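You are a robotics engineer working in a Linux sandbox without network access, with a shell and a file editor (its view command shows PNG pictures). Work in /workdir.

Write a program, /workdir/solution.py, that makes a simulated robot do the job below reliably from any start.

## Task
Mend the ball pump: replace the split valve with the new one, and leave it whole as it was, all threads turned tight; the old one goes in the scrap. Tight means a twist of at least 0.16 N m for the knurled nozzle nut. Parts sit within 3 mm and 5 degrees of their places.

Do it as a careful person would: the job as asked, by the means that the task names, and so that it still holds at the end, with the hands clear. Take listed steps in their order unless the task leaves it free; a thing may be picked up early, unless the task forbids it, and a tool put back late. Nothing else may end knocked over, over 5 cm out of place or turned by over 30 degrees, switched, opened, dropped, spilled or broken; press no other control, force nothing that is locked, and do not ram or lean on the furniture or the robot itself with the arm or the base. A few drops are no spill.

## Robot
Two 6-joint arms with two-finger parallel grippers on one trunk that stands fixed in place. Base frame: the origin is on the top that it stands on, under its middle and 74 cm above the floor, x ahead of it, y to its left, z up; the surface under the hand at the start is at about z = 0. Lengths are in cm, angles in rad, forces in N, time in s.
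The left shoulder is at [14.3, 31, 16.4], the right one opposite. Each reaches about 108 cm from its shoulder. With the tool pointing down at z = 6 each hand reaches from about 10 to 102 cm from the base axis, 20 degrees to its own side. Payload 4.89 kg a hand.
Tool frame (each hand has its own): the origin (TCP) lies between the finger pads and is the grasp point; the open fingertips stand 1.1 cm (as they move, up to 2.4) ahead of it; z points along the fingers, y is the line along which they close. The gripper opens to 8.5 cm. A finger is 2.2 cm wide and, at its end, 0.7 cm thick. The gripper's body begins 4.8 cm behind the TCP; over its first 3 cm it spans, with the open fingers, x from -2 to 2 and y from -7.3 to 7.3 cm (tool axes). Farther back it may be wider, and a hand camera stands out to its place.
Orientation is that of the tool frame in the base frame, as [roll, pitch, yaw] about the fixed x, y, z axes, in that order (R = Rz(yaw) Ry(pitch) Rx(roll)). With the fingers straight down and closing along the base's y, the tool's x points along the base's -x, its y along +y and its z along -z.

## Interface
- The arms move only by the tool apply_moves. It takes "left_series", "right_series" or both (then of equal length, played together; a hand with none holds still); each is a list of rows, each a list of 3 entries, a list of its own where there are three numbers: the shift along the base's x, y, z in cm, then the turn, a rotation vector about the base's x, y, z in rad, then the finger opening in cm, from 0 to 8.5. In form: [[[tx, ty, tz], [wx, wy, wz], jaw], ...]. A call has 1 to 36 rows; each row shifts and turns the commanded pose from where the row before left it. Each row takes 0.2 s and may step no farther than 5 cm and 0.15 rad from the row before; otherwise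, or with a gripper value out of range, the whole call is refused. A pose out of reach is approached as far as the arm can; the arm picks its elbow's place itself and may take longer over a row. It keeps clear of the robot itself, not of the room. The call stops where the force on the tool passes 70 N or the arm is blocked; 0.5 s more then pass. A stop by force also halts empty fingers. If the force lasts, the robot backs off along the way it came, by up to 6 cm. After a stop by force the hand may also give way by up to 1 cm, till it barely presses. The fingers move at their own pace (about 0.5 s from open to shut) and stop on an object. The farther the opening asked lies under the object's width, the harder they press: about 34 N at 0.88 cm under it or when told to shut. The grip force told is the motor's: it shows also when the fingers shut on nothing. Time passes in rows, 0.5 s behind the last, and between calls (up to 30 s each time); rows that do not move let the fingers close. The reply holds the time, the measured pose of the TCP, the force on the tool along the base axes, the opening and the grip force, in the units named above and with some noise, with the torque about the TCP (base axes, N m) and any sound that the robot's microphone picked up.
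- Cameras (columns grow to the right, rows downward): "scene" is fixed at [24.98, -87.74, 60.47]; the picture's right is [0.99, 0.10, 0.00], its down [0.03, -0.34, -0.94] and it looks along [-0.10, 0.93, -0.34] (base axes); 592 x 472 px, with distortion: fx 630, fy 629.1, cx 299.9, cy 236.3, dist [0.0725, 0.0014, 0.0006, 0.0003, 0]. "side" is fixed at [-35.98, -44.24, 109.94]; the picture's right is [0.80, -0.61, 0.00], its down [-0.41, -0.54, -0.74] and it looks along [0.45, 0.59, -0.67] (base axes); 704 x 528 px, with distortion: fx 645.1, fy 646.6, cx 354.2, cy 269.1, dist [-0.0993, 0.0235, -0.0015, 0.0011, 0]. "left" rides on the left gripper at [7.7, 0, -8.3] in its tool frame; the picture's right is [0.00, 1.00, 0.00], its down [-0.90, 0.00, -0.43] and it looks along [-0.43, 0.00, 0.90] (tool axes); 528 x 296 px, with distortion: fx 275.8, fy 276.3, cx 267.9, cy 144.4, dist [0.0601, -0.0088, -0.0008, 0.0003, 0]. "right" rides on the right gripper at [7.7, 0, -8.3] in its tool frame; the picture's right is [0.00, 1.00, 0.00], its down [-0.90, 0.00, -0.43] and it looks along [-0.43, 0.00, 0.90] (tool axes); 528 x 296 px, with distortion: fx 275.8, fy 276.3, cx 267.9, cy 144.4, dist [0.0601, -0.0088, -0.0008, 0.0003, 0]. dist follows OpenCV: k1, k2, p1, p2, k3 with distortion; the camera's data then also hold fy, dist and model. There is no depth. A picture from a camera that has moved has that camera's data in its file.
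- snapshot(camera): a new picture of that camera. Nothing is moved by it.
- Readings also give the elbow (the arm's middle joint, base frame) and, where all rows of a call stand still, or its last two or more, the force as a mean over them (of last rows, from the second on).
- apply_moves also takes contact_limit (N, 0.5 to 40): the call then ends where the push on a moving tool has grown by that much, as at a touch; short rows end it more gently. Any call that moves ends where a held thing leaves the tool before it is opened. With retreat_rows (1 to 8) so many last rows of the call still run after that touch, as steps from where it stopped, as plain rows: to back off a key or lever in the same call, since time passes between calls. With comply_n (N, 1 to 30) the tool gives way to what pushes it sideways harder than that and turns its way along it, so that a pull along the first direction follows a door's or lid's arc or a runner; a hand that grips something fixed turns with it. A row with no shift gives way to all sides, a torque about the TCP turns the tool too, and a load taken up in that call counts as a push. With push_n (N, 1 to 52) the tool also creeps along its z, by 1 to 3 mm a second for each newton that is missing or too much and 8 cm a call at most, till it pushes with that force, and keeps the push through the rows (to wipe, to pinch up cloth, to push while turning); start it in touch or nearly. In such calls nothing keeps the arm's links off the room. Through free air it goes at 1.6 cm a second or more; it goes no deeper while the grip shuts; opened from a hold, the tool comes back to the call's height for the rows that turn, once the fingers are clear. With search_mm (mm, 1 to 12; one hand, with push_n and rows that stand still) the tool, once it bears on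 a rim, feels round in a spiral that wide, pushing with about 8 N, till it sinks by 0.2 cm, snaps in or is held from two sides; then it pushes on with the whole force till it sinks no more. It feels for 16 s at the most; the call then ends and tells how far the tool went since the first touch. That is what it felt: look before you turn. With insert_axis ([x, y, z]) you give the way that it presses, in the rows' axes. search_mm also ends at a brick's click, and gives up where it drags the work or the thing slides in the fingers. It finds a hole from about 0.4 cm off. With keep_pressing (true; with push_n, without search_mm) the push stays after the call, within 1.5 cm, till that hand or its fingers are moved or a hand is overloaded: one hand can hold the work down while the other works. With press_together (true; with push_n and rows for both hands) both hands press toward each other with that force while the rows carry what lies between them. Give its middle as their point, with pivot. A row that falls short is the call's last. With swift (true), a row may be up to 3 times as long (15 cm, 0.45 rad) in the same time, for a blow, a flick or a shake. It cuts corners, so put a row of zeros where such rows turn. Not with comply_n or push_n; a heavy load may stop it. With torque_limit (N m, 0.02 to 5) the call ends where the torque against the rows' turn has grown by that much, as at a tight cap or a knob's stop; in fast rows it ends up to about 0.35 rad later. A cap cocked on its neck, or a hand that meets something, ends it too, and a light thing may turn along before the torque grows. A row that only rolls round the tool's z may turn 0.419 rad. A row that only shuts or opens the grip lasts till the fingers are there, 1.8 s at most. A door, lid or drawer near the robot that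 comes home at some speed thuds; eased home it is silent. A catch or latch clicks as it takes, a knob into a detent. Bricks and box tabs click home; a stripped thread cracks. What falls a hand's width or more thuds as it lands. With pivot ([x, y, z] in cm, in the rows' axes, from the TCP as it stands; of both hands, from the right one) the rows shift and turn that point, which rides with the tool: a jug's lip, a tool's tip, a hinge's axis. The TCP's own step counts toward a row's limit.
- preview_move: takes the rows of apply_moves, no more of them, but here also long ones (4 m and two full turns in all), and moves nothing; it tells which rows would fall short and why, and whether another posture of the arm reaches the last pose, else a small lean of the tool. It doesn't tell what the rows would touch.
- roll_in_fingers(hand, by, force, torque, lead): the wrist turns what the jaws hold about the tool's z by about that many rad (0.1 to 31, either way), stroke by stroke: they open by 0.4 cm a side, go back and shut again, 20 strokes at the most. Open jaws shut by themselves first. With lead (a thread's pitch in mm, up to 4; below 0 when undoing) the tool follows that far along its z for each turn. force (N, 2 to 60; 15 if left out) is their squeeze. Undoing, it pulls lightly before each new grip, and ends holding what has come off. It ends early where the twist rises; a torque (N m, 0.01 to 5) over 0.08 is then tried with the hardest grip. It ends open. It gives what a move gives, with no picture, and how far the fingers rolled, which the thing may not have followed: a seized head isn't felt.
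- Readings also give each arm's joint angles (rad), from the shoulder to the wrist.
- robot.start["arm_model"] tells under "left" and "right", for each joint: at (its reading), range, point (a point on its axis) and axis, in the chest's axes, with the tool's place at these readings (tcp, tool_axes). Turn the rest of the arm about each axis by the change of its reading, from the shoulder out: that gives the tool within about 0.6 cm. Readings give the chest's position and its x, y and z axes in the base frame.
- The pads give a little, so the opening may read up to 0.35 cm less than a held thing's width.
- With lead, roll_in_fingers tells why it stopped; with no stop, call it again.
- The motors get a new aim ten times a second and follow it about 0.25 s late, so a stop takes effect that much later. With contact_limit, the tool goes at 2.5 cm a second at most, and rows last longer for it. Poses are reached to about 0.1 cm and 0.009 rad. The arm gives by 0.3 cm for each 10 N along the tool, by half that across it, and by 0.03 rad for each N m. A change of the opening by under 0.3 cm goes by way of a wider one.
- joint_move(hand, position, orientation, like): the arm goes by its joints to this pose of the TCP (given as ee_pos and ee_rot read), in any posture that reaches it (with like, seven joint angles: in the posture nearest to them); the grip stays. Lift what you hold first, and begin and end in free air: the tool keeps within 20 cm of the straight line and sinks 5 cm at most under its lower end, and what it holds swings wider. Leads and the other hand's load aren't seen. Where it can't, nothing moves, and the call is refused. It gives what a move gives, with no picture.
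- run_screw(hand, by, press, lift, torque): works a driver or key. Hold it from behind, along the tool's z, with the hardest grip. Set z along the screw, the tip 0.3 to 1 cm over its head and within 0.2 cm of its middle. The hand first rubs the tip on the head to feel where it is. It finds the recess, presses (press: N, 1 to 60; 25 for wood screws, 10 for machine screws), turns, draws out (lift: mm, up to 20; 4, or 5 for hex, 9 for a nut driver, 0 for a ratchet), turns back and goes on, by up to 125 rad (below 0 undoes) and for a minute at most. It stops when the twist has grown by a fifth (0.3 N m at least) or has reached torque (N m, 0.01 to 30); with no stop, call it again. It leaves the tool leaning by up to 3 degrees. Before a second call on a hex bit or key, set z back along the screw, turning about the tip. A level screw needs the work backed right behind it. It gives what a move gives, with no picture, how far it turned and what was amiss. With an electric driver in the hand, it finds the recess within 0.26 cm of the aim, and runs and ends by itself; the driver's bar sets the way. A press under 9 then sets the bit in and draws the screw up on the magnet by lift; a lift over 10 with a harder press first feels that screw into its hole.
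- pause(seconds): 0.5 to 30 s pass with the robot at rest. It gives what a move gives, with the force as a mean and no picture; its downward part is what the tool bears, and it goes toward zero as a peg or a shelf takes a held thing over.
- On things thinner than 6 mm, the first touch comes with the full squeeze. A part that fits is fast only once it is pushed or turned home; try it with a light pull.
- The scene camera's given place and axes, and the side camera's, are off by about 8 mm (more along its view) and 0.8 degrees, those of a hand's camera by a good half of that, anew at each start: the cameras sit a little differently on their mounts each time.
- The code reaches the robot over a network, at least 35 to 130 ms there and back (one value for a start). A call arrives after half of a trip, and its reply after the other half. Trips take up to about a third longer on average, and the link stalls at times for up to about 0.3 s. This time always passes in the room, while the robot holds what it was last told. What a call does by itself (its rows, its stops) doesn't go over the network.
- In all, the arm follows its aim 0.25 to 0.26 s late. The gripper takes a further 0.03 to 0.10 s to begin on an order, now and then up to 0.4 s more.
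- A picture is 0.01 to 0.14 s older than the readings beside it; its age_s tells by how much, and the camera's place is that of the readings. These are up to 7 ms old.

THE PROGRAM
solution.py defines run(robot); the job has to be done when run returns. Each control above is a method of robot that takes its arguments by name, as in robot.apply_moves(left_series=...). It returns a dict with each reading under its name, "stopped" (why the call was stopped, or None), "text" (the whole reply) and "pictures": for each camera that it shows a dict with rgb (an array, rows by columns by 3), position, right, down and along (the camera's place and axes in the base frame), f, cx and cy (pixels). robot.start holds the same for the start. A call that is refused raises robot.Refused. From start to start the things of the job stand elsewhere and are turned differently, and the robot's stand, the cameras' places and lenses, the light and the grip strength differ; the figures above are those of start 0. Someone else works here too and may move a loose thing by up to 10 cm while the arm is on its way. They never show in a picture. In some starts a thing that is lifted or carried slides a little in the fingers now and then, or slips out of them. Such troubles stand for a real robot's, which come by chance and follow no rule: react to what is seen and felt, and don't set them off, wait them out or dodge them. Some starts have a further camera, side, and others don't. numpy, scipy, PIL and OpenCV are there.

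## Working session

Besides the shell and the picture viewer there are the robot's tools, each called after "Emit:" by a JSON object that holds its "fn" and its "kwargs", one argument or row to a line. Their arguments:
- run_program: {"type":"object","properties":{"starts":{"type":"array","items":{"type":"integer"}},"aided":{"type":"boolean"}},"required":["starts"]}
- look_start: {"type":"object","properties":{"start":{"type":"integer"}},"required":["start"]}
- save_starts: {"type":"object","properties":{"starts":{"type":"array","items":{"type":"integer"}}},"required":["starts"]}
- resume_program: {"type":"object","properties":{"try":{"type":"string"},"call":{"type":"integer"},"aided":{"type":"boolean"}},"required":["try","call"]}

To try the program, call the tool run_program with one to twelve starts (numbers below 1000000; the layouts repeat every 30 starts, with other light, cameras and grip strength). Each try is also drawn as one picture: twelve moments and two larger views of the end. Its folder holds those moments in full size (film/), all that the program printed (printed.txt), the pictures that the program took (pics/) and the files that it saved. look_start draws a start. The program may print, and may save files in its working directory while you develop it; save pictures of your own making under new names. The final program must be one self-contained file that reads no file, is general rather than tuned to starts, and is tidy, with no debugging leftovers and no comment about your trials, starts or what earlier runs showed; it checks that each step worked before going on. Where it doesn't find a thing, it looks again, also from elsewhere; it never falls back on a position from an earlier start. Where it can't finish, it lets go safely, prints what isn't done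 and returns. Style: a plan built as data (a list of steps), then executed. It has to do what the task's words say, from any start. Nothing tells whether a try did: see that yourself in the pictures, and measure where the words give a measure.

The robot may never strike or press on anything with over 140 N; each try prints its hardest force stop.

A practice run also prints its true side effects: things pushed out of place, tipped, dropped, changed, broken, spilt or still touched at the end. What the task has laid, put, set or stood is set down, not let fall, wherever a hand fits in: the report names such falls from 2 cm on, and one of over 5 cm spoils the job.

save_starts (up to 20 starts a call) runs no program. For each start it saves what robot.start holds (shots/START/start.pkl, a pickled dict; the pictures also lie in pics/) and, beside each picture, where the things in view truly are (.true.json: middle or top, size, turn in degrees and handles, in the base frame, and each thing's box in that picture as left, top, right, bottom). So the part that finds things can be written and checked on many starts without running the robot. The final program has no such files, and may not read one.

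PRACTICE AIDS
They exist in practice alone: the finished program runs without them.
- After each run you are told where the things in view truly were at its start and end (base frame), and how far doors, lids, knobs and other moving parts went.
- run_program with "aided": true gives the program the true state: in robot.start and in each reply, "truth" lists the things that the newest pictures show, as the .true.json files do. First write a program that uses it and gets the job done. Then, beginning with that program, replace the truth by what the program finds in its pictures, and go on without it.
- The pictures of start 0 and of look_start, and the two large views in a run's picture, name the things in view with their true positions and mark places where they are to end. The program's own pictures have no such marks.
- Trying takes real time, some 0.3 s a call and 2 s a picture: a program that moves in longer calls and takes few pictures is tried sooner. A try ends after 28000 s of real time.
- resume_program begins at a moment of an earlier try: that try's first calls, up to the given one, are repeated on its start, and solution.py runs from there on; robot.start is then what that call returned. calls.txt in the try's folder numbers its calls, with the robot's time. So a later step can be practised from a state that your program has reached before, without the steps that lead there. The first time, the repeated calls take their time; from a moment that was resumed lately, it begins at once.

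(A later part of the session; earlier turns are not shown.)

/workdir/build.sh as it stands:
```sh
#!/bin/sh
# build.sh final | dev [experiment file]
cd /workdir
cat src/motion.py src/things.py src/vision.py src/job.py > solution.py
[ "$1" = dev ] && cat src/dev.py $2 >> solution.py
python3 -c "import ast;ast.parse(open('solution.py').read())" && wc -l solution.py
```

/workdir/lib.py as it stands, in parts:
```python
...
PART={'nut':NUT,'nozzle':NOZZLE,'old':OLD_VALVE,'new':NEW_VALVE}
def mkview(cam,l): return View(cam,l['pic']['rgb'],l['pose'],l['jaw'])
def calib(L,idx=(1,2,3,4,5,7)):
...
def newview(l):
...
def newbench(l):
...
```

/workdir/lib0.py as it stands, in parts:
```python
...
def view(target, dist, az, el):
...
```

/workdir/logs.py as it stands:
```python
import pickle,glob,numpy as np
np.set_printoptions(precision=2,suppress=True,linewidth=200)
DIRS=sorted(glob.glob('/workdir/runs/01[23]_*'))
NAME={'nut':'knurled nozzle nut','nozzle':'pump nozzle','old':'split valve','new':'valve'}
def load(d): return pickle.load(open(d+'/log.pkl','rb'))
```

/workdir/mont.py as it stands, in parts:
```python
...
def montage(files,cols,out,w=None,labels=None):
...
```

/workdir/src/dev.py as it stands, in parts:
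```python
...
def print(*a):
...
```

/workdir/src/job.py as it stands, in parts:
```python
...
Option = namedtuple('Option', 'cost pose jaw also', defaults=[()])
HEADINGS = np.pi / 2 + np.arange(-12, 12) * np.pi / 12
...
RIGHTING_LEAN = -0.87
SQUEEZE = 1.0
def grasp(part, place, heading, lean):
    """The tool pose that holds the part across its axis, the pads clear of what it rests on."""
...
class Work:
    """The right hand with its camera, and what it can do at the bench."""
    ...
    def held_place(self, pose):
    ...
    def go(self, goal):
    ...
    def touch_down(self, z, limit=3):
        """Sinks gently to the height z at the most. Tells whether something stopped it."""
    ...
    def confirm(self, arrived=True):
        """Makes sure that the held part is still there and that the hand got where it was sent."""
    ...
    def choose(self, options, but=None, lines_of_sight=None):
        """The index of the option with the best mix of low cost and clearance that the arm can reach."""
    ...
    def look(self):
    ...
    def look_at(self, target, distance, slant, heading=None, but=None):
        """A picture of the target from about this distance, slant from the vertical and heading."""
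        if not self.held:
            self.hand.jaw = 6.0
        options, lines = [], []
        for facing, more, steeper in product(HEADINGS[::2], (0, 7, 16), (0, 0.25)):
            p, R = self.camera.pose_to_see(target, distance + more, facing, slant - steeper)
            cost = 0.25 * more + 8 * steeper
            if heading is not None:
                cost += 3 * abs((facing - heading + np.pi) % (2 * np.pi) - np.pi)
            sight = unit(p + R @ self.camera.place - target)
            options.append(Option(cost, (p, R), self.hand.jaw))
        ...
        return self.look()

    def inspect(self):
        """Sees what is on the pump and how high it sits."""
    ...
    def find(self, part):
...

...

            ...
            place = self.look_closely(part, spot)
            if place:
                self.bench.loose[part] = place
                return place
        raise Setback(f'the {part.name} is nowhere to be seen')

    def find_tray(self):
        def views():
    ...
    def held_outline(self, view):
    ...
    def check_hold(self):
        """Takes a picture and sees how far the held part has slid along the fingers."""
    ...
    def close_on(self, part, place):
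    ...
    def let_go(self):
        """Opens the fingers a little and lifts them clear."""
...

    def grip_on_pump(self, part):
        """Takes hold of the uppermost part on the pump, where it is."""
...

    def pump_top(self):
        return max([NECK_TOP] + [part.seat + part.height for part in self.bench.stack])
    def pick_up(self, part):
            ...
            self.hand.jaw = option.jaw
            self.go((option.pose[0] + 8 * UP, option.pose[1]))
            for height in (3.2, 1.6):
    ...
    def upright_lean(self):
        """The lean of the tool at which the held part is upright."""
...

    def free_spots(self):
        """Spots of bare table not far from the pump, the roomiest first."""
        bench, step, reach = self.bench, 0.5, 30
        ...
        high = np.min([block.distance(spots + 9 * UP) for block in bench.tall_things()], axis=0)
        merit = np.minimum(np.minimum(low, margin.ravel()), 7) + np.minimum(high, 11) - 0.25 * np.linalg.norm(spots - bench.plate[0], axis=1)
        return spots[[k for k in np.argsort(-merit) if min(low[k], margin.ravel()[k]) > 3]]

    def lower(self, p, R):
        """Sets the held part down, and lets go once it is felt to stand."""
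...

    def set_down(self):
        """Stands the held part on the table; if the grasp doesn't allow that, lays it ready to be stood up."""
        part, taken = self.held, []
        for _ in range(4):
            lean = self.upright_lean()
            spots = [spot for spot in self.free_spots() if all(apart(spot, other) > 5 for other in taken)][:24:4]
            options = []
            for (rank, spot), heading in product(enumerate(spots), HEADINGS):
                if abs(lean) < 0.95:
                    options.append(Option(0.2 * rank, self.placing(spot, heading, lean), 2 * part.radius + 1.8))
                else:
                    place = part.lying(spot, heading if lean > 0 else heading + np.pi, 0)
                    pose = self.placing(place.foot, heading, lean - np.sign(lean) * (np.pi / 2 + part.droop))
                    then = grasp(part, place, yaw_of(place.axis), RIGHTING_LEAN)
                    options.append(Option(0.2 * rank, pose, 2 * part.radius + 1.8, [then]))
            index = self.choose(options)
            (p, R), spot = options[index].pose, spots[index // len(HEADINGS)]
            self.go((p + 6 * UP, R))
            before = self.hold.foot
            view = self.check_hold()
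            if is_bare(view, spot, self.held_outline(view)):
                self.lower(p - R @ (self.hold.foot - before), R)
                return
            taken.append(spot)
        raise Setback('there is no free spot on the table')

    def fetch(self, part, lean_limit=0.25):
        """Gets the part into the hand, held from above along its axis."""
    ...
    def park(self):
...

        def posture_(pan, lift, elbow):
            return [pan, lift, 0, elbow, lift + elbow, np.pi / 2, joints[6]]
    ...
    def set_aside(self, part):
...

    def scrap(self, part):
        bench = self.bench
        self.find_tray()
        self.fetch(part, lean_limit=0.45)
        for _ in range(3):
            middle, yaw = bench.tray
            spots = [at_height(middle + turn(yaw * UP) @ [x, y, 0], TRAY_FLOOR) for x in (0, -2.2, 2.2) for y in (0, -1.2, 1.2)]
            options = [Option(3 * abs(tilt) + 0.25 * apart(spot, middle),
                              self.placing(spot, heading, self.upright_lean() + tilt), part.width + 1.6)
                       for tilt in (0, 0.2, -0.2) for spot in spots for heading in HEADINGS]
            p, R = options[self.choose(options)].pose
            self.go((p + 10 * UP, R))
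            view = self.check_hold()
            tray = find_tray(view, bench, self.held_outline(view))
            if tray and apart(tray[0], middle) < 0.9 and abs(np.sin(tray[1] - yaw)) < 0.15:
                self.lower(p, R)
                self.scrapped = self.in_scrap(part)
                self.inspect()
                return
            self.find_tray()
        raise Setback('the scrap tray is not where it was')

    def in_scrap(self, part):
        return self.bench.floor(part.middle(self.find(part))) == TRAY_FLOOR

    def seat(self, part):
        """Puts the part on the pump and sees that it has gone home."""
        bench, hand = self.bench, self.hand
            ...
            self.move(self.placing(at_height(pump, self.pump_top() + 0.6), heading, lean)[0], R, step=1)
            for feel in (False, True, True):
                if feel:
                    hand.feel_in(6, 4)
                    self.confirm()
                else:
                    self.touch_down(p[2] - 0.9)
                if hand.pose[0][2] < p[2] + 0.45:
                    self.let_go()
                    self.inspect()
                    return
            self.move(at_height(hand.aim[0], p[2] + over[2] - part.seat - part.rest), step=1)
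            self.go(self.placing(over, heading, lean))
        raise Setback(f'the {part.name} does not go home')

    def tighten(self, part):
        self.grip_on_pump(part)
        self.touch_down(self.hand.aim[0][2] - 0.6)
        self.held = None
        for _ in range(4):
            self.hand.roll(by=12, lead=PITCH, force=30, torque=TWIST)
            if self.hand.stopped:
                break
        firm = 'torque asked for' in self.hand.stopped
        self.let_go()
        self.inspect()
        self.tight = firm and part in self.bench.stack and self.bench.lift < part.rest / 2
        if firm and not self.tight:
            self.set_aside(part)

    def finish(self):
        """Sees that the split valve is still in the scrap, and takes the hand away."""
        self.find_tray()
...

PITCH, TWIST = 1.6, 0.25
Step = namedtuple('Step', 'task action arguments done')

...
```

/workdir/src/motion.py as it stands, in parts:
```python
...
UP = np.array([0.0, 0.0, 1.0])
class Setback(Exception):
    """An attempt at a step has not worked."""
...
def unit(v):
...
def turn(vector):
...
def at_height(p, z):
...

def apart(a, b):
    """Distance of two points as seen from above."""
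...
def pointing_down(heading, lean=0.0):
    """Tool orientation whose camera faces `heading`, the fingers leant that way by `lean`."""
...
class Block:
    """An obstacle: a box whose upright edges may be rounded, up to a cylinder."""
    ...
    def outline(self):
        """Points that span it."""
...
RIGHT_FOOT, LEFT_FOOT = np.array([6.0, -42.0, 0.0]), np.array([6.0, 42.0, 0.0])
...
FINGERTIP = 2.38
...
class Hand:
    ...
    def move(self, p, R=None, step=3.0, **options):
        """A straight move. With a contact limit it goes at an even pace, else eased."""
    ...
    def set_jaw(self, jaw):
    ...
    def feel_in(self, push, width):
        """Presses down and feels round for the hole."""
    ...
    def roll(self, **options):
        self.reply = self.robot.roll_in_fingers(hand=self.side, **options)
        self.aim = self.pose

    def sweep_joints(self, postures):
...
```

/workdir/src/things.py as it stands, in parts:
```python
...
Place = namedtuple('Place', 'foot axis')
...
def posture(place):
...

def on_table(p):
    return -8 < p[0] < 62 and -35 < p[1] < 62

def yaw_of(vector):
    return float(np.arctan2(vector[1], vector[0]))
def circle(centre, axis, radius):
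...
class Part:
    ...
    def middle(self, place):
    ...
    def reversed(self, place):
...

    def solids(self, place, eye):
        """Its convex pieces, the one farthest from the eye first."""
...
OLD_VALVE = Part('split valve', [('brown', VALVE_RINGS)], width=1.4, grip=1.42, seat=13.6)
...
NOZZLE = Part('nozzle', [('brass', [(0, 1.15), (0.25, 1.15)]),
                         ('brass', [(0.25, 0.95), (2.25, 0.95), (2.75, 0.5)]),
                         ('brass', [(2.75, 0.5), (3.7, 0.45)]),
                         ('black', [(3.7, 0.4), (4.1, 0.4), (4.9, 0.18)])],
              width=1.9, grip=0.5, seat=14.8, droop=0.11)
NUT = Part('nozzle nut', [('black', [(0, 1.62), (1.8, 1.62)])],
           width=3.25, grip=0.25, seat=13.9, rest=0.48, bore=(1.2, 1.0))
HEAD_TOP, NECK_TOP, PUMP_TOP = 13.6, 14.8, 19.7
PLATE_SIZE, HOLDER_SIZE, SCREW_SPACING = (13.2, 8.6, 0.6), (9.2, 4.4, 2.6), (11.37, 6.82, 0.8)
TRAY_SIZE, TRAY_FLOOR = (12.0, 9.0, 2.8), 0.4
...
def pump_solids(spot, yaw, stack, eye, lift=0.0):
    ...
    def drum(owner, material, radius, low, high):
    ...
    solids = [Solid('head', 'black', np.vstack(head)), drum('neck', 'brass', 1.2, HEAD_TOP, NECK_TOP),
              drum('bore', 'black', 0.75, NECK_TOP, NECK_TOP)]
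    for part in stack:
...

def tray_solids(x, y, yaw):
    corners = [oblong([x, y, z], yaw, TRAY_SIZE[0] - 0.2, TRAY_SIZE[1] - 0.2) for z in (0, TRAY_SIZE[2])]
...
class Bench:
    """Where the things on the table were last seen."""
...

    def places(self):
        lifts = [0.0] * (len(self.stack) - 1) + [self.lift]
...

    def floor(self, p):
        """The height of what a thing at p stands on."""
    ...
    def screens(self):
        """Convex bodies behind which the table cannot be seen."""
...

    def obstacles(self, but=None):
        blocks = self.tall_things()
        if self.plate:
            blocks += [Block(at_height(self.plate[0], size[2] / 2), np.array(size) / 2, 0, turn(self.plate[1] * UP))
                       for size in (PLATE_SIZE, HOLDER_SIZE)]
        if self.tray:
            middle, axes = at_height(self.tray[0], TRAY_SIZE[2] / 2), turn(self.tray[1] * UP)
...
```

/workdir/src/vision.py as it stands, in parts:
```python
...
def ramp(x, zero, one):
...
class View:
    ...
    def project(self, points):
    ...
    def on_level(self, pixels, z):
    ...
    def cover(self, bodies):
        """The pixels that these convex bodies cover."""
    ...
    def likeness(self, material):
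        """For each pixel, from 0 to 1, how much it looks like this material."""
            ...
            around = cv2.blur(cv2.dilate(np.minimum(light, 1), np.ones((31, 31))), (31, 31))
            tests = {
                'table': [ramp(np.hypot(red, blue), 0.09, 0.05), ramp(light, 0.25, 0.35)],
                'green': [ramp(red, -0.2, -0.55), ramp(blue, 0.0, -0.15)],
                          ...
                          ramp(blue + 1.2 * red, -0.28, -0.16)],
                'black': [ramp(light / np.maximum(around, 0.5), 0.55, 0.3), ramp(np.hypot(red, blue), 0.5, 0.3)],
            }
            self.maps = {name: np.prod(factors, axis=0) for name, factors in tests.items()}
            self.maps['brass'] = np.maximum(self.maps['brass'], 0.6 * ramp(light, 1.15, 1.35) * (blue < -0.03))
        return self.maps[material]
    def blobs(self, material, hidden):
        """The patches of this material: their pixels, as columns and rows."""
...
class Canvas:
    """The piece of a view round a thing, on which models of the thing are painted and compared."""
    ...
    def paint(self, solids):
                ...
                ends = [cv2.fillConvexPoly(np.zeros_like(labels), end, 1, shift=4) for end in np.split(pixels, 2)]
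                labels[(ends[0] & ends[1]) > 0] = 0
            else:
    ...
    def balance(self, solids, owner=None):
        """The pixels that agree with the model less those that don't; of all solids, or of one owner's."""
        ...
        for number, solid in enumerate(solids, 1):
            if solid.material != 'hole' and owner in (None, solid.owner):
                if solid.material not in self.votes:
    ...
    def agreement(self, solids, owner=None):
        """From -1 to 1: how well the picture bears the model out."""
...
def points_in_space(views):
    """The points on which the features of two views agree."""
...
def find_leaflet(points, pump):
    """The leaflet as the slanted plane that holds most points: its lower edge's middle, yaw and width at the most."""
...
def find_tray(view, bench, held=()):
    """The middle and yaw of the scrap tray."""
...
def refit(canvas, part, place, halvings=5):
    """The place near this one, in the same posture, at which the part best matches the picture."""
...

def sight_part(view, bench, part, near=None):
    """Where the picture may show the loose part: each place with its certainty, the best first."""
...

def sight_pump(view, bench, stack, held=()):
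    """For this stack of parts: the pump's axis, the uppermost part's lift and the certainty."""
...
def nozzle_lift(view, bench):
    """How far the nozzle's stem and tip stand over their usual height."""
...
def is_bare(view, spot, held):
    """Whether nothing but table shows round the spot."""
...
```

View /workdir/v/a.png

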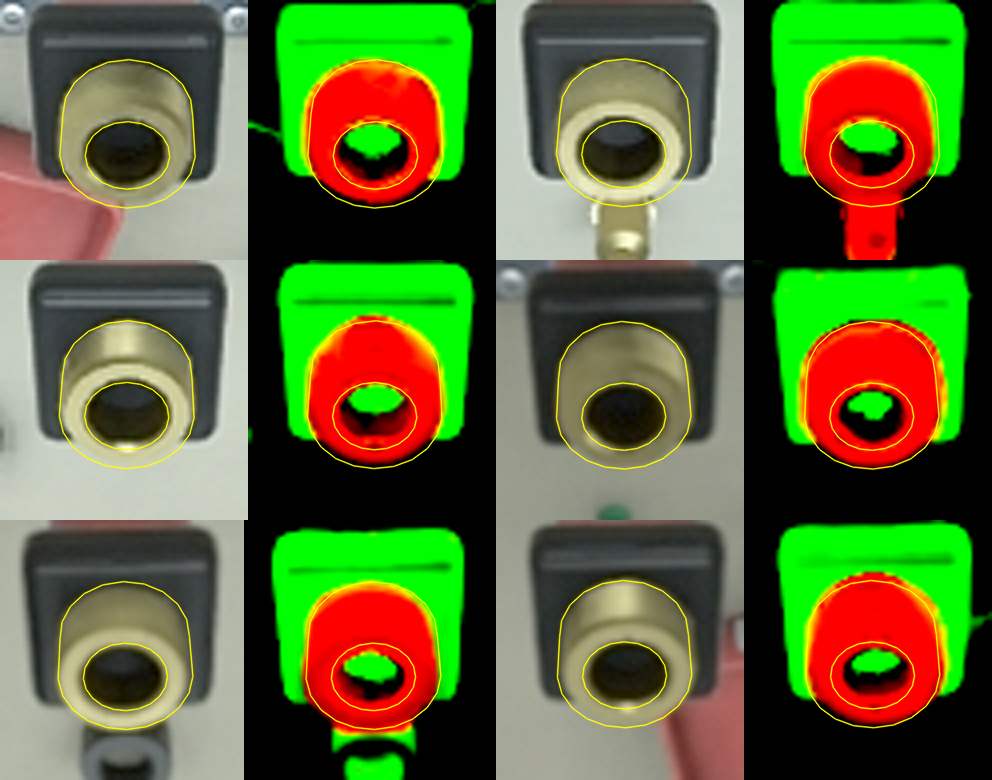

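```bash
cd /workdir && python3 - <<'EOF'
exec(open('lib.py').read())
ims=[]
L=load('runs/014_start17')
def crop(l,c,r,k):
    v=newview(l); x,y=v.project(np.array(c,float)).astype(int); im=v.rgb[max(0,y-r):y+r,max(0,x-r):x+r,::-1]
    return cv2.resize((255*(im/255.)**0.7).astype(np.uint8),(330,330),interpolation=cv2.INTER_CUBIC)
def tr(l,n): return [t['centre'] for t in l['truth'] if t['name']==n][0]
ims=[crop(L[19],tr(L[19],'split valve'),45,4),crop(L[30],tr(L[30],'valve'),45,4),crop(L[29],tr(L[29],'valve'),35,4),crop(L[16],[17,20,15.3],35,4)]
ims+=[crop(L[12],tr(L[12],'knurled nozzle nut'),60,4),crop(L[39],tr(L[39],'knurled nozzle nut'),45,4)]
im=L[7]['pic']['rgb'][:,:,::-1]; im2=L[1]['pic']['rgb'][:,:,::-1]
montage(ims,3,'v/a.png')
montage([im[::-1,::-1].copy(),im2[::-1,::-1].copy()],1,'v/b.png',1000)
EOF
```

```text
(no output)
```

View /workdir/v/a.png

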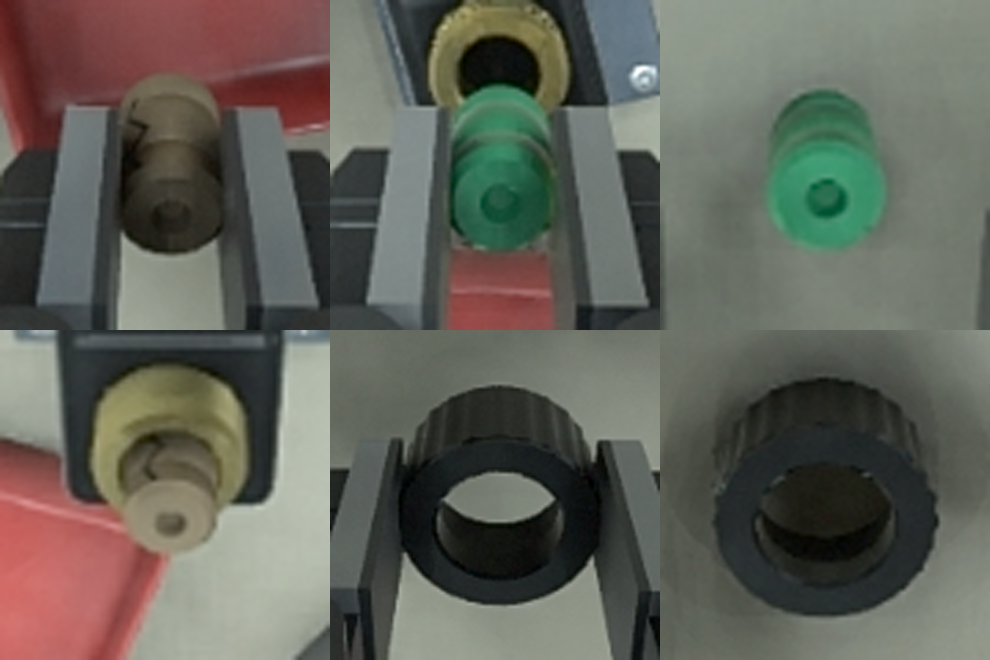

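View /workdir/v/b.png

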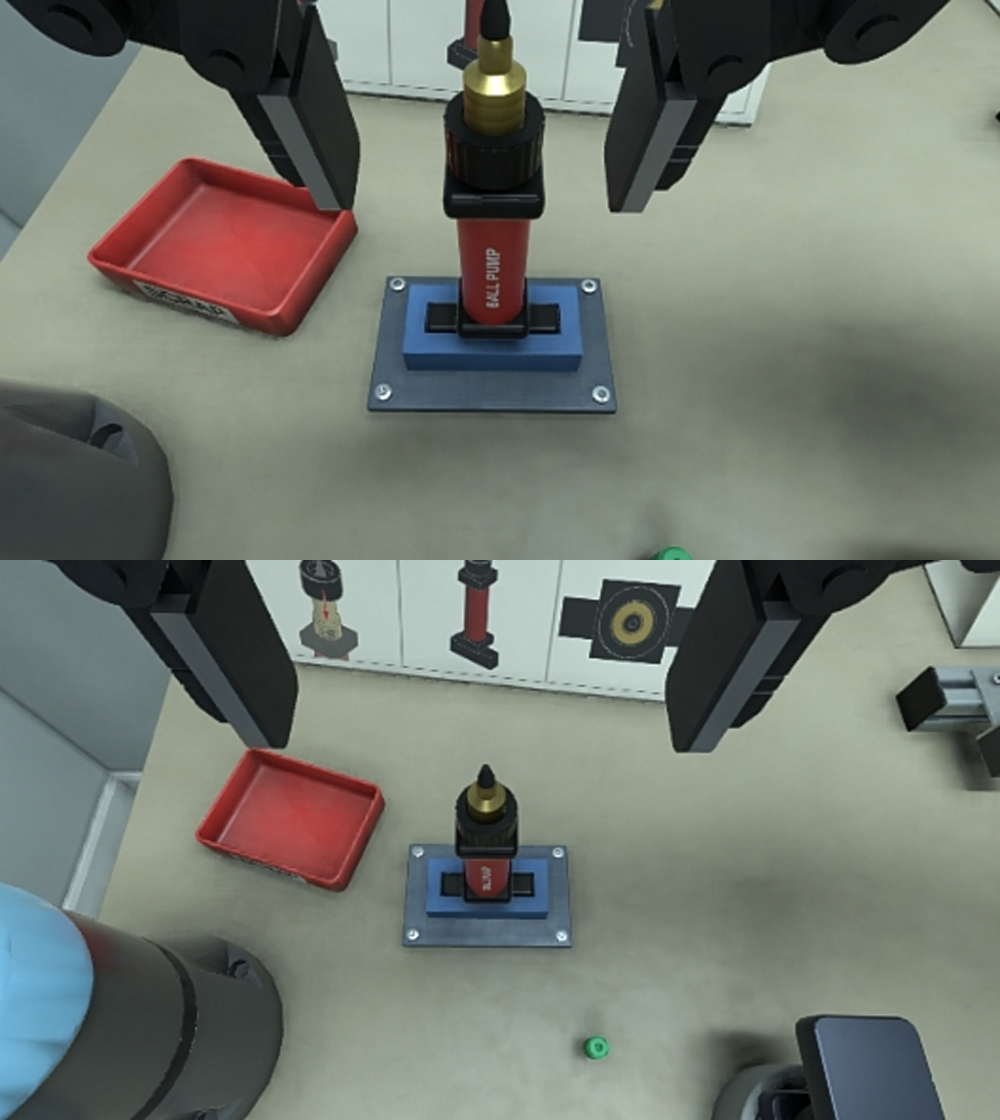

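```bash
cd /workdir && cp -r src src_v1 && python3 - <<'EOF'
import re
def sub(path,a,b,n=1):
    s=open(path).read(); assert s.count(a)>=1,(path,a); open(path,'w').write(s.replace(a,b) if n==0 else s.replace(a,b,n))
T,V,J='src/things.py','src/vision.py','src/job.py'
sub(T,"drum('bore', 'black', 0.75","drum('bore', 'dark', 0.75")
sub(V,"""                'black': [ramp(light / np.maximum(around, 0.5), 0.55, 0.3), ramp(np.hypot(red, blue), 0.5, 0.3)],
""","""                'dark': [dark],
                'black': [dark, ramp(np.hypot(red, blue), 0.5, 0.3)],
""")
sub(V,"""            tests = {
""","""            dark = ramp(light / np.maximum(around, 0.5), 0.55, 0.3)
            tests = {
""")
sub(V,"""            self.maps['brass'] = np""","""            self.maps['hole'] = np.ones(self.size)
            self.maps['brass'] = np""")
sub(V,"labels[(ends[0] & ends[1]) > 0] = 0","labels[(ends[0] & ends[1]) > 0] = number")
sub(V,"if solid.material != 'hole' and owner in (None, solid.owner):","if owner in (None, solid.owner):")
EOF
cat t5.py | head -50; cat t6.py | head -40
```

```text
from lib import *
for d in DIRS:
    L=load(d); cam,(c,yaw,e),S=calib(L,(1,2,3,4,5)); t=time.time()
    P=points_in_space([v for v,_ in S]); r=find_leaflet(P,c); T=L[5]['known']['leaflet']; a=np.radians(T['yaw']+90)
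    m=np.array(T['centre'])-9.65*level(a)
    print(d[-8:],len(P),None if r is None else ('depth %.2f lateral %.1f yaw %.3f width %.1f'%((r[0]-m)@level(a),(r[0]-m)@level(a+np.pi/2),(r[1]-a+np.pi)%(2*np.pi)-np.pi,r[2])),'%.2f'%(time.time()-t))
from lib import *
for d in DIRS:
    L=load(d); cam=Camera(L[1]['pic'],L[1]['pose']); b=Bench(); t=time.time(); b.plate=find_plate(mkview(cam,L[1]),b); t1=time.time()-t; P=b.plate
    cam,(c,yaw,e),S=calib(L,(1,2,3,4,5,7,9,12)); b.plate=(c,yaw); b.pump=c; b.stack=[OLD_VALVE,NOZZLE,NUT]; V=[v for v,_ in S[:5]]
    b.leaflet=find_leaflet(points_in_space(V),c); T=L[5]['known']; t=time.time()
    tr=[find_tray(v,b) for v in V]; t2=time.time()-t; t=time.time()
    sv=[sight_part(v,b,NEW_VALVE) for v in V]; t3=time.time()-t
    print(d[-8:],P[0][:2],'%.2f'%P[1],'tray',' '.join('-' if q is None else '%.1f/%.2f'%(apart(q[0],T['scrap']['top']),np.sin(q[1]-np.radians(T['scrap']['yaw']))) for q in tr),
      'valve',' '.join('-' if not s else '%.2f:%.1f%s%s'%(s[0][0],apart(NEW_VALVE.middle(s[0][1]),T['valve']['centre']),posture(s[0][1])[0],'+'*(len(s)-1)) for s in sv),'%.1f %.1f %.1f'%(t1,t2,t3))
    f=[(p.name,i,'%.2f'%s[0],p.middle(s[1])) for p in (NUT,NOZZLE,OLD_VALVE) for i,v in enumerate(V) for s in sight_part(v,b,p) if s[0]>0.25]
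    if f: print('     false',f)
```

```bash
cd /workdir && cat > t7.py <<'EOF'
from lib import *
def ring_share(view,bench,part,place):
    mid=part.middle(place); reach=max(part.radius,part.height/2)
    own=view.cover([np.vstack([s.points for s in part.solids(place,view.eye)])]).astype(np.uint8)
    px=view.camera.focal[0]/np.linalg.norm(mid-view.eye)
    d=cv2.distanceTransform(1-own,cv2.DIST_L2,3)/px
    ring=(d>0.4)&(d<2.5)
    known=view.cover(bench.screens()+[Block(at_height(t[0],s[2]/2),np.array(s)/2,0.3,turn(t[1]*UP)).outline() for t,s in ((bench.plate,PLATE_SIZE),(bench.plate,HOLDER_SIZE),(bench.tray,TRAY_SIZE)) if t])|view.hidden
    ring&=~known
    return (view.likeness('table')[ring].sum()+5)/(ring.sum()+5), view.hidden[(d<0.5)].mean()
R=[]
for d in DIRS[int(sys.argv[1])::2]:
    L=load(d); cam,(c,yaw,e),S=calib(L,(1,2,3,4,5,7,9,12)); b=Bench(); b.plate=(c,yaw); b.pump=c; b.stack=[OLD_VALVE,NOZZLE,NUT]; V=[v for v,_ in S[:5]]
    b.leaflet=find_leaflet(points_in_space(V),c); T=L[5]['known']; b.tray=(at_height(T['scrap']['top'],0),np.radians(T['scrap']['yaw']))
    far=[i for i,l in enumerate(L) if l['pose'][0][2]>23 and i>0 and not l.get('held')]
    for i in far[:5]+far[5::3]:
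        v=mkview(cam,L[i]); tr={t['name']:t for t in L[i]['truth']}
        for k,p in PART.items():
            for cert,place in sight_part(v,b,p):
                if cert>0.25:
                    t=tr.get(NAME[k]); good=bool(t) and np.linalg.norm(p.middle(place)-t['centre'])<2
                    R.append((k,good,cert,*ring_share(v,b,p,place),p.middle(place),d[-8:],i))
pickle.dump(R,open(f'/tmp/R{sys.argv[1]}.pkl','wb'))
EOF
sed -i '1i import sys' t7.py; (timeout 560 python3 t7.py 0 & timeout 560 python3 t7.py 1; wait); python3 - <<'EOF'
import pickle,numpy as np
np.set_printoptions(precision=2,suppress=True,linewidth=200)
R=pickle.load(open('/tmp/R0.pkl','rb'))+pickle.load(open('/tmp/R1.pkl','rb'))
for k in ('nut','nozzle','old','new'):
    for g in (True,False):
        r=np.array([x[2:5] for x in R if x[0]==k and x[1]==g])
        if len(r): print(k,g,len(r),'cert',np.percentile(r[:,0],[0,10,50,90,100]),'ring',np.percentile(r[:,1],[0,5,10,50,90,100]),'hid',np.percentile(r[:,2],[10,50,90]))
for x in R:
    if not x[1] and x[3]>0.6: print(x[0],'%.2f %.2f %.2f'%x[2:5],*x[5:])
EOF
```

```text
nut False 24 cert [0.25 0.29 0.56 0.77 0.82] ring [0.02 0.03 0.11 0.54 0.65 0.8 ] hid [0. 0. 0.]
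nozzle False 23 cert [0.26 0.31 0.43 0.62 0.71] ring [0.01 0.01 0.01 0.07 0.98 1.  ] hid [0. 0. 0.]
old True 24 cert [0.26 0.3  0.37 0.53 0.63] ring [1. 1. 1. 1. 1. 1.] hid [0. 0. 0.]
old False 31 cert [0.28 0.3  0.56 0.76 0.8 ] ring [0.03 0.19 0.31 0.38 0.52 1.  ] hid [0. 0. 0.]
new True 109 cert [0.34 0.48 0.69 0.79 0.84] ring [1. 1. 1. 1. 1. 1.] hid [0. 0. 0.]
nut 0.59 0.80 0.00 [ 30.93 -21.26   1.62] _start11 2
nozzle 0.65 0.99 0.00 [  2.35 -21.05   0.88] _start11 5
old 0.33 1.00 0.48 [ 0.27 19.34  1.1 ] _start11 38
old 0.31 1.00 0.54 [ 0.16 18.97  1.1 ] _start11 60
nut 0.77 0.66 0.00 [ 34.8  -17.67   1.62] 3_start1 2
nut 0.66 0.69 0.00 [ 30.77 -21.3    1.62] _start12 2
nozzle 0.51 0.99 0.00 [  2.27 -21.06   0.88] _start17 5
nut 0.34 0.61 0.00 [23.83 50.76  1.62] 3_start2 60
nozzle 0.55 0.95 0.00 [  2.41 -20.97   0.88] _start14 5
nut 0.72 0.62 0.00 [ 35.79 -18.61   0.9 ] 2_start4 2
nut 0.53 0.62 0.00 [ 31.34 -21.46   1.62] 2_start4 2
nozzle 0.71 1.00 0.00 [  2.57 -20.8    0.88] _start10 5
nut 0.77 0.63 0.00 [ 35.35 -17.76   1.62] _start13 2
nut 0.58 0.65 0.00 [ 31.47 -21.19   1.62] _start13 2
```

```bash
cd /workdir && cat > ed.py <<'EOF'
T,V,J,M,D='src/things.py','src/vision.py','src/job.py','src/motion.py','src/dev.py'
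def sub(path,a,b):
    s=open(path).read(); assert s.count(a)==1,(path,s.count(a),a); open(path,'w').write(s.replace(a,b))
def between(path,a,b,new):
    s=open(path).read(); i=s.index(a); j=s.index(b,i); open(path,'w').write(s[:i]+new+s[j:])
EOF
python3 - <<'EOF'
from ed import *
between(T,"def on_table(p):","def yaw_of","")
sub(T,"""def tray_solids(""","""def box(spot, yaw, size):
    return Block(at_height(spot, size[2] / 2), np.array(size) / 2, 0, turn(yaw * UP))


def tray_solids(""")
sub(T,"""            blocks += [Block(at_height(self.plate[0], size[2] / 2), np.array(size) / 2, 0, turn(self.plate[1] * UP))
                       for size in (PLATE_SIZE, HOLDER_SIZE)]
""","""            blocks += [box(*self.plate, PLATE_SIZE), box(*self.plate, HOLDER_SIZE)]
""")
sub(T,"""    def obstacles(self""","""    def low_things(self):
        \"\"\"Convex bodies on which a part may stand.\"\"\"
        things = (self.plate, PLATE_SIZE), (self.plate, HOLDER_SIZE), (self.tray, TRAY_SIZE)
        return [box(*thing, size).outline() for thing, size in things if thing]

    def obstacles(self""")
sub(T,"""    def solids(self, place, eye):""","""    def outline(self, place):
        return np.vstack([circle(place.foot + h * place.axis, place.axis, r)
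                          for _, rings in self.sections for h, r in rings])

    def solids(self, place, eye):""")
sub(T,"HEAD_TOP, NECK_TOP, PUMP_TOP = 13.6, 14.8, 19.7\n","HEAD_TOP, NECK_TOP = 13.6, 14.8\nPITCH_MM, THREAD_ANGLE, TIGHT_TWIST = 1.6, 6 * np.pi, 0.25\nWORKING_RANGE = 36\n")
between(V,"def sight_part(","def sight_pump",'''def stands_free(view, bench, part, place):
    """From 0 to 1: how much of what shows round the place is table."""
    scale = view.camera.focal[0] / np.linalg.norm(place.foot - view.eye)
    away = cv2.distanceTransform((~view.cover([part.outline(place)])).astype(np.uint8), cv2.DIST_L2, 3) / scale
    ring = (away > 0.4) & (away < 2.5) & ~view.hidden & ~view.cover(bench.screens() + bench.low_things())
    return (view.likeness('table')[ring].sum() + 5) / (ring.sum() + 5)


def sight_part(view, bench, part, near=None):
    """Where the picture may show the loose part: each place with its certainty, the best first."""
    hidden, sightings = view.cover(bench.screens()), []
    centre, reach = (bench.pump, WORKING_RANGE) if near is None else (near, 12)
    for pixels in view.blobs(part.material, hidden):
        spot = view.on_level(pixels.mean(axis=0), 1.1)[0]
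        depth = (spot - view.eye) @ view.tool[1] @ view.camera.axes[:, 2]
        size = len(pixels) * (depth / view.camera.focal[0]) ** 2 / (2 * part.radius * part.height)
        if not 0.25 < size < 3 or apart(spot, centre) > reach:
            continue
        floor = bench.floor(spot)
        spot = view.on_level(pixels.mean(axis=0), floor + 1.1)[0]
        yaws = np.arange(0, 2 * np.pi if part.droop else np.pi, np.pi / 4)
        places = [Place(at_height(spot, floor), UP)] + [part.lying(spot, yaw, floor) for yaw in yaws]
        canvas = Canvas(view, part.solids(places[0], view.eye), 3, hidden)

        def merit(place):
            return canvas.balance(part.solids(place, view.eye))

        lying = max((refit(canvas, part, place, 1) for place in places[1:]), key=merit)
        place = max(refit(canvas, part, places[0]), refit(canvas, part, lying), key=merit)
        certainty = min(canvas.agreement(part.solids(place, view.eye)), merit(place) / len(pixels))
        sightings.append((certainty * ramp(stands_free(view, bench, part, place), 0.55, 0.85), place))
    return sorted(sightings, key=lambda sighting: -sighting[0])


''')
sub(J,"""        if not self.held:
            return []
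        return [np.vstack([solid.points for solid in self.held.solids(self.held_place(view.tool), view.eye)])]
""","""        return [self.held.outline(self.held_place(view.tool))] if self.held else []
""")
between(J,"    def grip_on_pump(","    def pump_top",'''    def reach_on_pump(self, part):
        """Brings the open fingers round the uppermost part on the pump. Returns that part's place."""
        bench = self.bench
        place = bench.places()[part]
        options = [Option(0, grasp(part, place, heading, 0), 2 * part.radius + 1.8) for heading in HEADINGS]
        _, (p, R), self.hand.jaw, _ = options[self.choose(options, part)]
        self.go((p + 4.5 * UP, R))
        pump, _, certainty = sight_pump(self.look(), bench, bench.stack)
        if certainty < 0.4:
            raise Setback(f'the {part.name} is not seen on the pump')
        bench.pump = pump
        place = Place(at_height(pump, part.seat + (bench.lift if bench.lift > 0.2 else 0)), UP)
        p = grasp(part, place, yaw_of(-R[:, 0]), 0)[0]
        self.move(p + 2.2 * UP, R)
        self.move(p, R, step=0.4, contact_limit=8)
        return place

    def unscrew(self):
        """Turns the nut off its thread and takes it. The pump is loose in its holder: it must not rise too."""
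        hand, (p, R) = self.hand, self.hand.aim
        for angle in (THREAD_ANGLE + 5, 10, 10):
            for _ in range(2):
                hand.roll(by=-angle / 2, force=30)
            foot = at_height(self.bench.pump, max(NUT.seat + NUT.rest, p[2] - FINGERTIP - NUT.grip))
            p = grasp(NUT, Place(foot, UP), yaw_of(-R[:, 0]), 0)[0]
            self.move(p, R)
            hand.set_jaw(NUT.width - SQUEEZE)
            self.move(p + 0.8 * UP, step=0.3)
            if nozzle_lift(self.look(), self.bench) < 0.3:
                self.close_on(NUT, Place(foot + 0.8 * UP, UP))
                return
            self.move(p, step=0.2)
            hand.set_jaw(NUT.width + 1.8)
        raise Setback('the nut does not come off')

    def take_off(self, part):
        place = self.reach_on_pump(part)
        if part is NUT:
            self.unscrew()
        else:
            self.close_on(part, place)
        self.bench.stack.remove(part)
        self.bench.lift = 0.0
        self.move(self.hand.aim[0] + (self.pump_top() + 1.5 - self.held_place(self.hand.aim).foot[2]) * UP, step=1)

''')
between(J,"    def tighten(","    def finish",'''    def tighten(self, part):
        hand = self.hand
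        self.reach_on_pump(part)
        hand.set_jaw(part.width - SQUEEZE)
        self.touch_down(hand.aim[0][2] - 0.6)
        for _ in range(4):
            hand.roll(by=12, lead=PITCH_MM, force=30, torque=TIGHT_TWIST)
            if hand.stopped:
                break
        firm = 'torque asked for' in hand.stopped
        self.let_go()
        self.inspect()
        self.tight = firm and part in self.bench.stack and self.bench.lift < part.rest / 3
        if firm and not self.tight:
            self.set_aside(part)

''')
sub(J,"PITCH, TWIST = 1.6, 0.25\n","")
sub(J,"""        def posture_(pan""","""        def arm_at(pan""")
s=open(J).read().replace('posture_(','arm_at(').replace("def arm_at(pan","def arm_at(pan"); open(J,'w').write(s)
EOF
grep -n "on_table\|PUMP_TOP" src/*.py
```

```text
(no output)
```

```bash
cd /workdir && python3 - <<'EOF'
from ed import *
between(T,"    def places(self):","    def floor(",'''    def mounted(self, part):
        """The place of a part on the pump. Upside down, the nut comes to rest with its lip on the nozzle's flange."""
        lift = self.lift if part is self.stack[-1] and self.lift > 0.2 else 0.0
        place = Place(at_height(self.pump, part.seat + lift), UP)
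        return part.reversed(place) if part is NUT and -0.35 < place.foot[2] - FLANGE_TOP < 0.2 else place

    def places(self):
        return {**self.loose, **{part: self.mounted(part) for part in self.stack}}

    def seated(self, part):
        return part in self.stack and (part is not self.stack[-1] or self.lift < part.rest + 0.25)

''')
sub(T,"HEAD_TOP, NECK_TOP = 13.6, 14.8\n","HEAD_TOP, NECK_TOP, FLANGE_TOP = 13.6, 14.8, 15.05\n")
sub(J,"        place = bench.places()[part]\n","        place = bench.mounted(part)\n")
sub(J,"        place = Place(at_height(pump, part.seat + (bench.lift if bench.lift > 0.2 else 0)), UP)\n","        place = bench.mounted(part)\n")
between(J,"    def unscrew(","    def take_off",'''    def unscrew(self):
        """Turns the nut off its thread and takes it. The pump is loose in its holder: it must not rise too."""
        hand, turned = self.hand, 0.0
        place = Place(at_height(self.bench.pump, NUT.seat + NUT.rest), UP)
        p, R = grasp(NUT, place, yaw_of(-hand.aim[1][:, 0]), 0)
        for _ in range(6):
            turned += hand.roll(by=-12, force=30)
            if turned < THREAD_ANGLE + 4:
                continue
            self.move(p, R)
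            hand.set_jaw(NUT.width - SQUEEZE)
            self.move(p + 0.8 * UP, step=0.3)
            if nozzle_lift(self.look(), self.bench) < 0.3:
                self.close_on(NUT, Place(place.foot + 0.8 * UP, UP))
                return
            self.move(p, step=0.2)
            hand.set_jaw(NUT.width + 1.8)
        raise Setback('the nut does not come off')

''')
sub(J,"""        if part is NUT:
            self.unscrew()""","""        if part is NUT and self.bench.seated(NUT):
            self.unscrew()""")
sub(M,"""        self.reply = self.robot.roll_in_fingers(hand=self.side, **options)
        self.aim = self.pose
""","""        \"\"\"Turns what is between the fingers, stroke by stroke. Tells how far they rolled.\"\"\"
        self.reply = self.robot.roll_in_fingers(hand=self.side, **options)
        self.aim = self.pose
        return abs(self.reply['fingers rolled'])
""")
sub(J,"""            if place:
                self.bench.loose[part] = place
                return place
""","""            if place:
                if last and part is not NOZZLE and place.axis @ last.axis < -0.7:
                    place = part.reversed(place)  # its ends look alike, and it has not been turned over
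                self.bench.loose[part] = place
                return place
""")
between(J,"    def set_down(","    def fetch(",'''    def set_down(self):
        """Stands the held part on the table. If the grasp doesn't allow that, leaves it ready to be stood up."""
        part, taken = self.held, []
        lean = self.upright_lean()
        swing = next(swing for swing in (0, np.pi / 2 + part.droop, np.pi) if abs(lean) - swing < 0.95)
        lean -= np.sign(lean) * swing
        for _ in range(4):
            spots = [spot for spot in self.free_spots() if all(apart(spot, other) > 5 for other in taken)][:48:4]
            options = []
            for (rank, spot), heading in product(enumerate(spots), HEADINGS):
                pose = self.resting(spot, heading, lean)
                place = self.held_place(pose)
                facing = yaw_of(place.axis) if posture(place) == 'lying' else heading
                then = [grasp(part, place, facing, RIGHTING_LEAN)] if swing else []
                options.append(Option(0.15 * rank, pose, 2 * part.radius + 1.8, then))
            index = self.choose(options)
            spot, heading = spots[index // len(HEADINGS)], HEADINGS[index % len(HEADINGS)]
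            self.go(raised(options[index].pose, 6))
            view = self.check_hold()
            if is_bare(view, spot, self.held_outline(view)):
                self.lower(*self.resting(spot, heading, lean))
                return
            taken.append(spot)
        raise Setback('there is no free spot on the table')

''')
sub(J,"""    def free_spots(self):""","""    def resting(self, spot, heading, lean):
        \"\"\"The tool pose at which the held part touches down, its middle over the spot.\"\"\"
        R = pointing_down(heading, lean)
        place = self.held_place((np.zeros(3), R))
        return spot - at_height(self.held.middle(place), self.held.outline(place)[:, 2].min()), R

    def free_spots(self):""")
sub(J,'"""Spots of bare table not far from the pump, the roomiest first."""','"""Spots of bare table, first those that are roomy and on the arm\'s side of the pump."""')
sub(J,"""        merit = np.minimum(np.minimum(low, margin.ravel()), 7) + np.minimum(high, 11) - 0.25 * np.linalg.norm(spots - bench.plate[0], axis=1)
        return spots[[k for k in np.argsort(-merit) if min(low[k], margin.ravel()[k]) > 3]]
""","""        low = np.minimum(low, margin.ravel())
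        handy = bench.plate[0] + 13 * unit(RIGHT_FOOT - bench.plate[0])
        merit = np.minimum(low, 7) + np.minimum(high, 11) - 0.25 * np.linalg.norm(spots - handy, axis=1)
        return spots[[k for k in np.argsort(-merit) if low[k] > 3]]
""")
sub(M,"def apart(a, b):","""def raised(pose, height):
    return pose[0] + height * UP, pose[1]


def apart(a, b):""")
between(J,"    def scrap(","    def in_scrap",'''    def scrap(self, part):
        bench = self.bench
        self.find_tray()
        self.scrapped = part not in bench.stack and self.in_scrap(part)
        if self.scrapped:
            return
        self.fetch(part, lean_limit=0.45)
        for _ in range(3):
            middle, yaw = bench.tray
            spots = [at_height(middle + turn(yaw * UP) @ [x, y, 0], TRAY_FLOOR)
                     for x in (0, -2.2, 2.2) for y in (0, -1.2, 1.2)]
            ways = list(product(spots, HEADINGS, self.upright_lean() + np.array([0, 0.2, -0.2])))
            options = [Option(3 * abs(lean - self.upright_lean()) + 0.25 * apart(spot, middle),
                              self.resting(spot, heading, lean), part.width + 1.6) for spot, heading, lean in ways]
            way = ways[self.choose(options)]
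            self.go(raised(self.resting(*way), 10))
            view = self.check_hold()
            tray = find_tray(view, bench, self.held_outline(view))
            if tray and apart(tray[0], middle) < 0.9 and abs(np.sin(tray[1] - yaw)) < 0.15:
                self.lower(*self.resting(*way))
                self.scrapped = self.in_scrap(part)
                self.inspect()
                return
            self.find_tray()
        raise Setback('the scrap tray is not where it was')

''')
sub(J,"""                if hand.pose[0][2] < p[2] + 0.45:
""","""                if hand.pose[0][2] < p[2] + (1.0 if feel and part is NUT else 0.45):
""")
sub(J,"self.go((option.pose[0] + 8 * UP, option.pose[1]))","self.go(raised(option.pose, 8))")
EOF
cat > t8.py <<'EOF'
from lib import *
for d in ('runs/014_start17','runs/014_start4'):
    L=load(d)
    for i,l in enumerate(L):
        v=newview(l); b=newbench(l) if l['bench']['plate'] else None
        if 'inspect' in l['tag']:
            print(i,'empty %.2f'%sight_pump(v,b,[])[2],end='; ')
    print()
    for i,l in enumerate(L):
        v=newview(l); b=newbench(l) if l['bench']['plate'] else None
        if 'closely' in l['tag'] and i<47:
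            for t in l['truth']:
                for k,p in PART.items():
                    if t['name']==NAME[k] and t['centre'][2]<5 and apart(t['centre'],l['pose'][0])<3:
                        s=sight_part(v,b,p,t['centre']); print(i,k,t['centre'],[('%.2f'%c,p.middle(q),posture(q)) for c,q in s])
    w=Work.__new__(Work); w.bench=newbench(L[10]); w.overviews=[newview(l) for l in L[:5]]; print(w.free_spots()[:48:4,:2].T)
EOF
python3 t8.py
```

```text
8 empty -0.55; 13 empty -1.00; 16 empty -0.08; 21 empty 0.79; 22 empty 0.73; 23 empty 0.79; 24 empty 0.81; 25 empty 0.72; 26 empty 0.78; 31 empty -0.16; 36 empty -0.98; 41 empty -0.60; 43 empty -0.56; 
9 new [5.7, 12.4, 1.2] [('0.79', array([ 5.72, 12.42,  1.2 ]), 'upright')]
20 old [23.0, 35.7, 1.6] [('0.60', array([23.02, 35.71,  1.6 ]), 'upright')]
27 new [5.7, 12.4, 1.2] [('0.79', array([ 5.72, 12.4 ,  1.2 ]), 'upright')]
32 nozzle [3.0, 20.0, 2.5] [('0.85', array([ 2.97, 19.99,  2.45]), 'upright')]
37 nut [29.1, 14.0, 0.9] [('0.84', array([29.15, 13.88,  0.9 ]), 'upright')]
45 old [23.0, 35.7, 1.6] [('0.58', array([23.  , 35.74,  1.6 ]), 'upright')]
[[18.98 20.98 18.98 16.98 22.98 18.98 22.98 22.98 26.98 20.98  4.98 18.98]
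 [ 5.97  3.97 -0.03  3.97 -0.03 -4.03 -2.03  7.97  3.97 -6.03 15.97 -8.03]]
8 empty -0.50; 13 empty -0.99; 16 empty -0.00; 21 empty 0.81; 22 empty 0.67; 23 empty 0.65; 24 empty 0.84; 25 empty 0.70; 26 empty 0.68; 35 empty -0.32; 40 empty -0.99; 49 empty -1.00; 58 empty -1.00; 67 empty -1.00; 76 empty -1.00; 85 empty -0.99; 94 empty -0.99; 
9 new [17.4, 36.1, 1.2] [('0.83', array([17.44, 36.16,  1.2 ]), 'upright')]
20 old [29.6, 27.4, 1.6] [('0.62', array([29.62, 27.49,  1.6 ]), 'upright')]
27 new [17.4, 36.1, 1.2] [('0.81', array([17.4 , 36.18,  1.2 ]), 'upright')]
31 new [28.9, 11.9, 1.2] [('0.89', array([28.94, 11.95,  1.2 ]), 'upright')]
36 nozzle [19.0, 6.0, 2.5] [('0.86', array([19.05,  5.97,  2.45]), 'upright')]
41 nut [3.0, 19.9, 0.9] [('0.85', array([ 2.98, 19.95,  0.9 ]), 'upright')]
43 nut [3.0, 19.9, 0.9] [('0.86', array([ 2.96, 19.96,  0.9 ]), 'upright')]
45 nut [3.0, 19.9, 0.9] [('0.86', array([ 2.97, 19.99,  0.9 ]), 'upright')]
[[18.97 20.97 18.97 16.97 22.97 18.97 22.97 16.97 24.97 28.97 18.97  4.97]
 [ 5.94  3.94 -0.06  3.94 -0.06 -4.06 -2.06  7.94 -2.06  7.94  7.94 15.94]]
```

```bash
cd /workdir && python3 - <<'EOF'
from ed import *
sub(J,"""            for feel in (False, True, True):
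                if feel:
                    hand.feel_in(6, 4)
                    self.confirm()
                else:
                    self.touch_down(p[2] - 0.9)
                if hand.pose[0][2] < p[2] + (1.0 if feel and part is NUT else 0.45):
                    self.let_go()
                    self.inspect()
                    return
""","""            self.touch_down(p[2] - 0.9)
            for _ in range(2):
                if hand.pose[0][2] > p[2] + 0.45:
                    hand.feel_in(6, 4)
                    self.confirm()
            if hand.pose[0][2] < p[2] + (1.0 if part is NUT else 0.45):
                self.let_go()
                self.inspect()
                return
""")
EOF
./build.sh dev
```

```text
1532 solution.py
```

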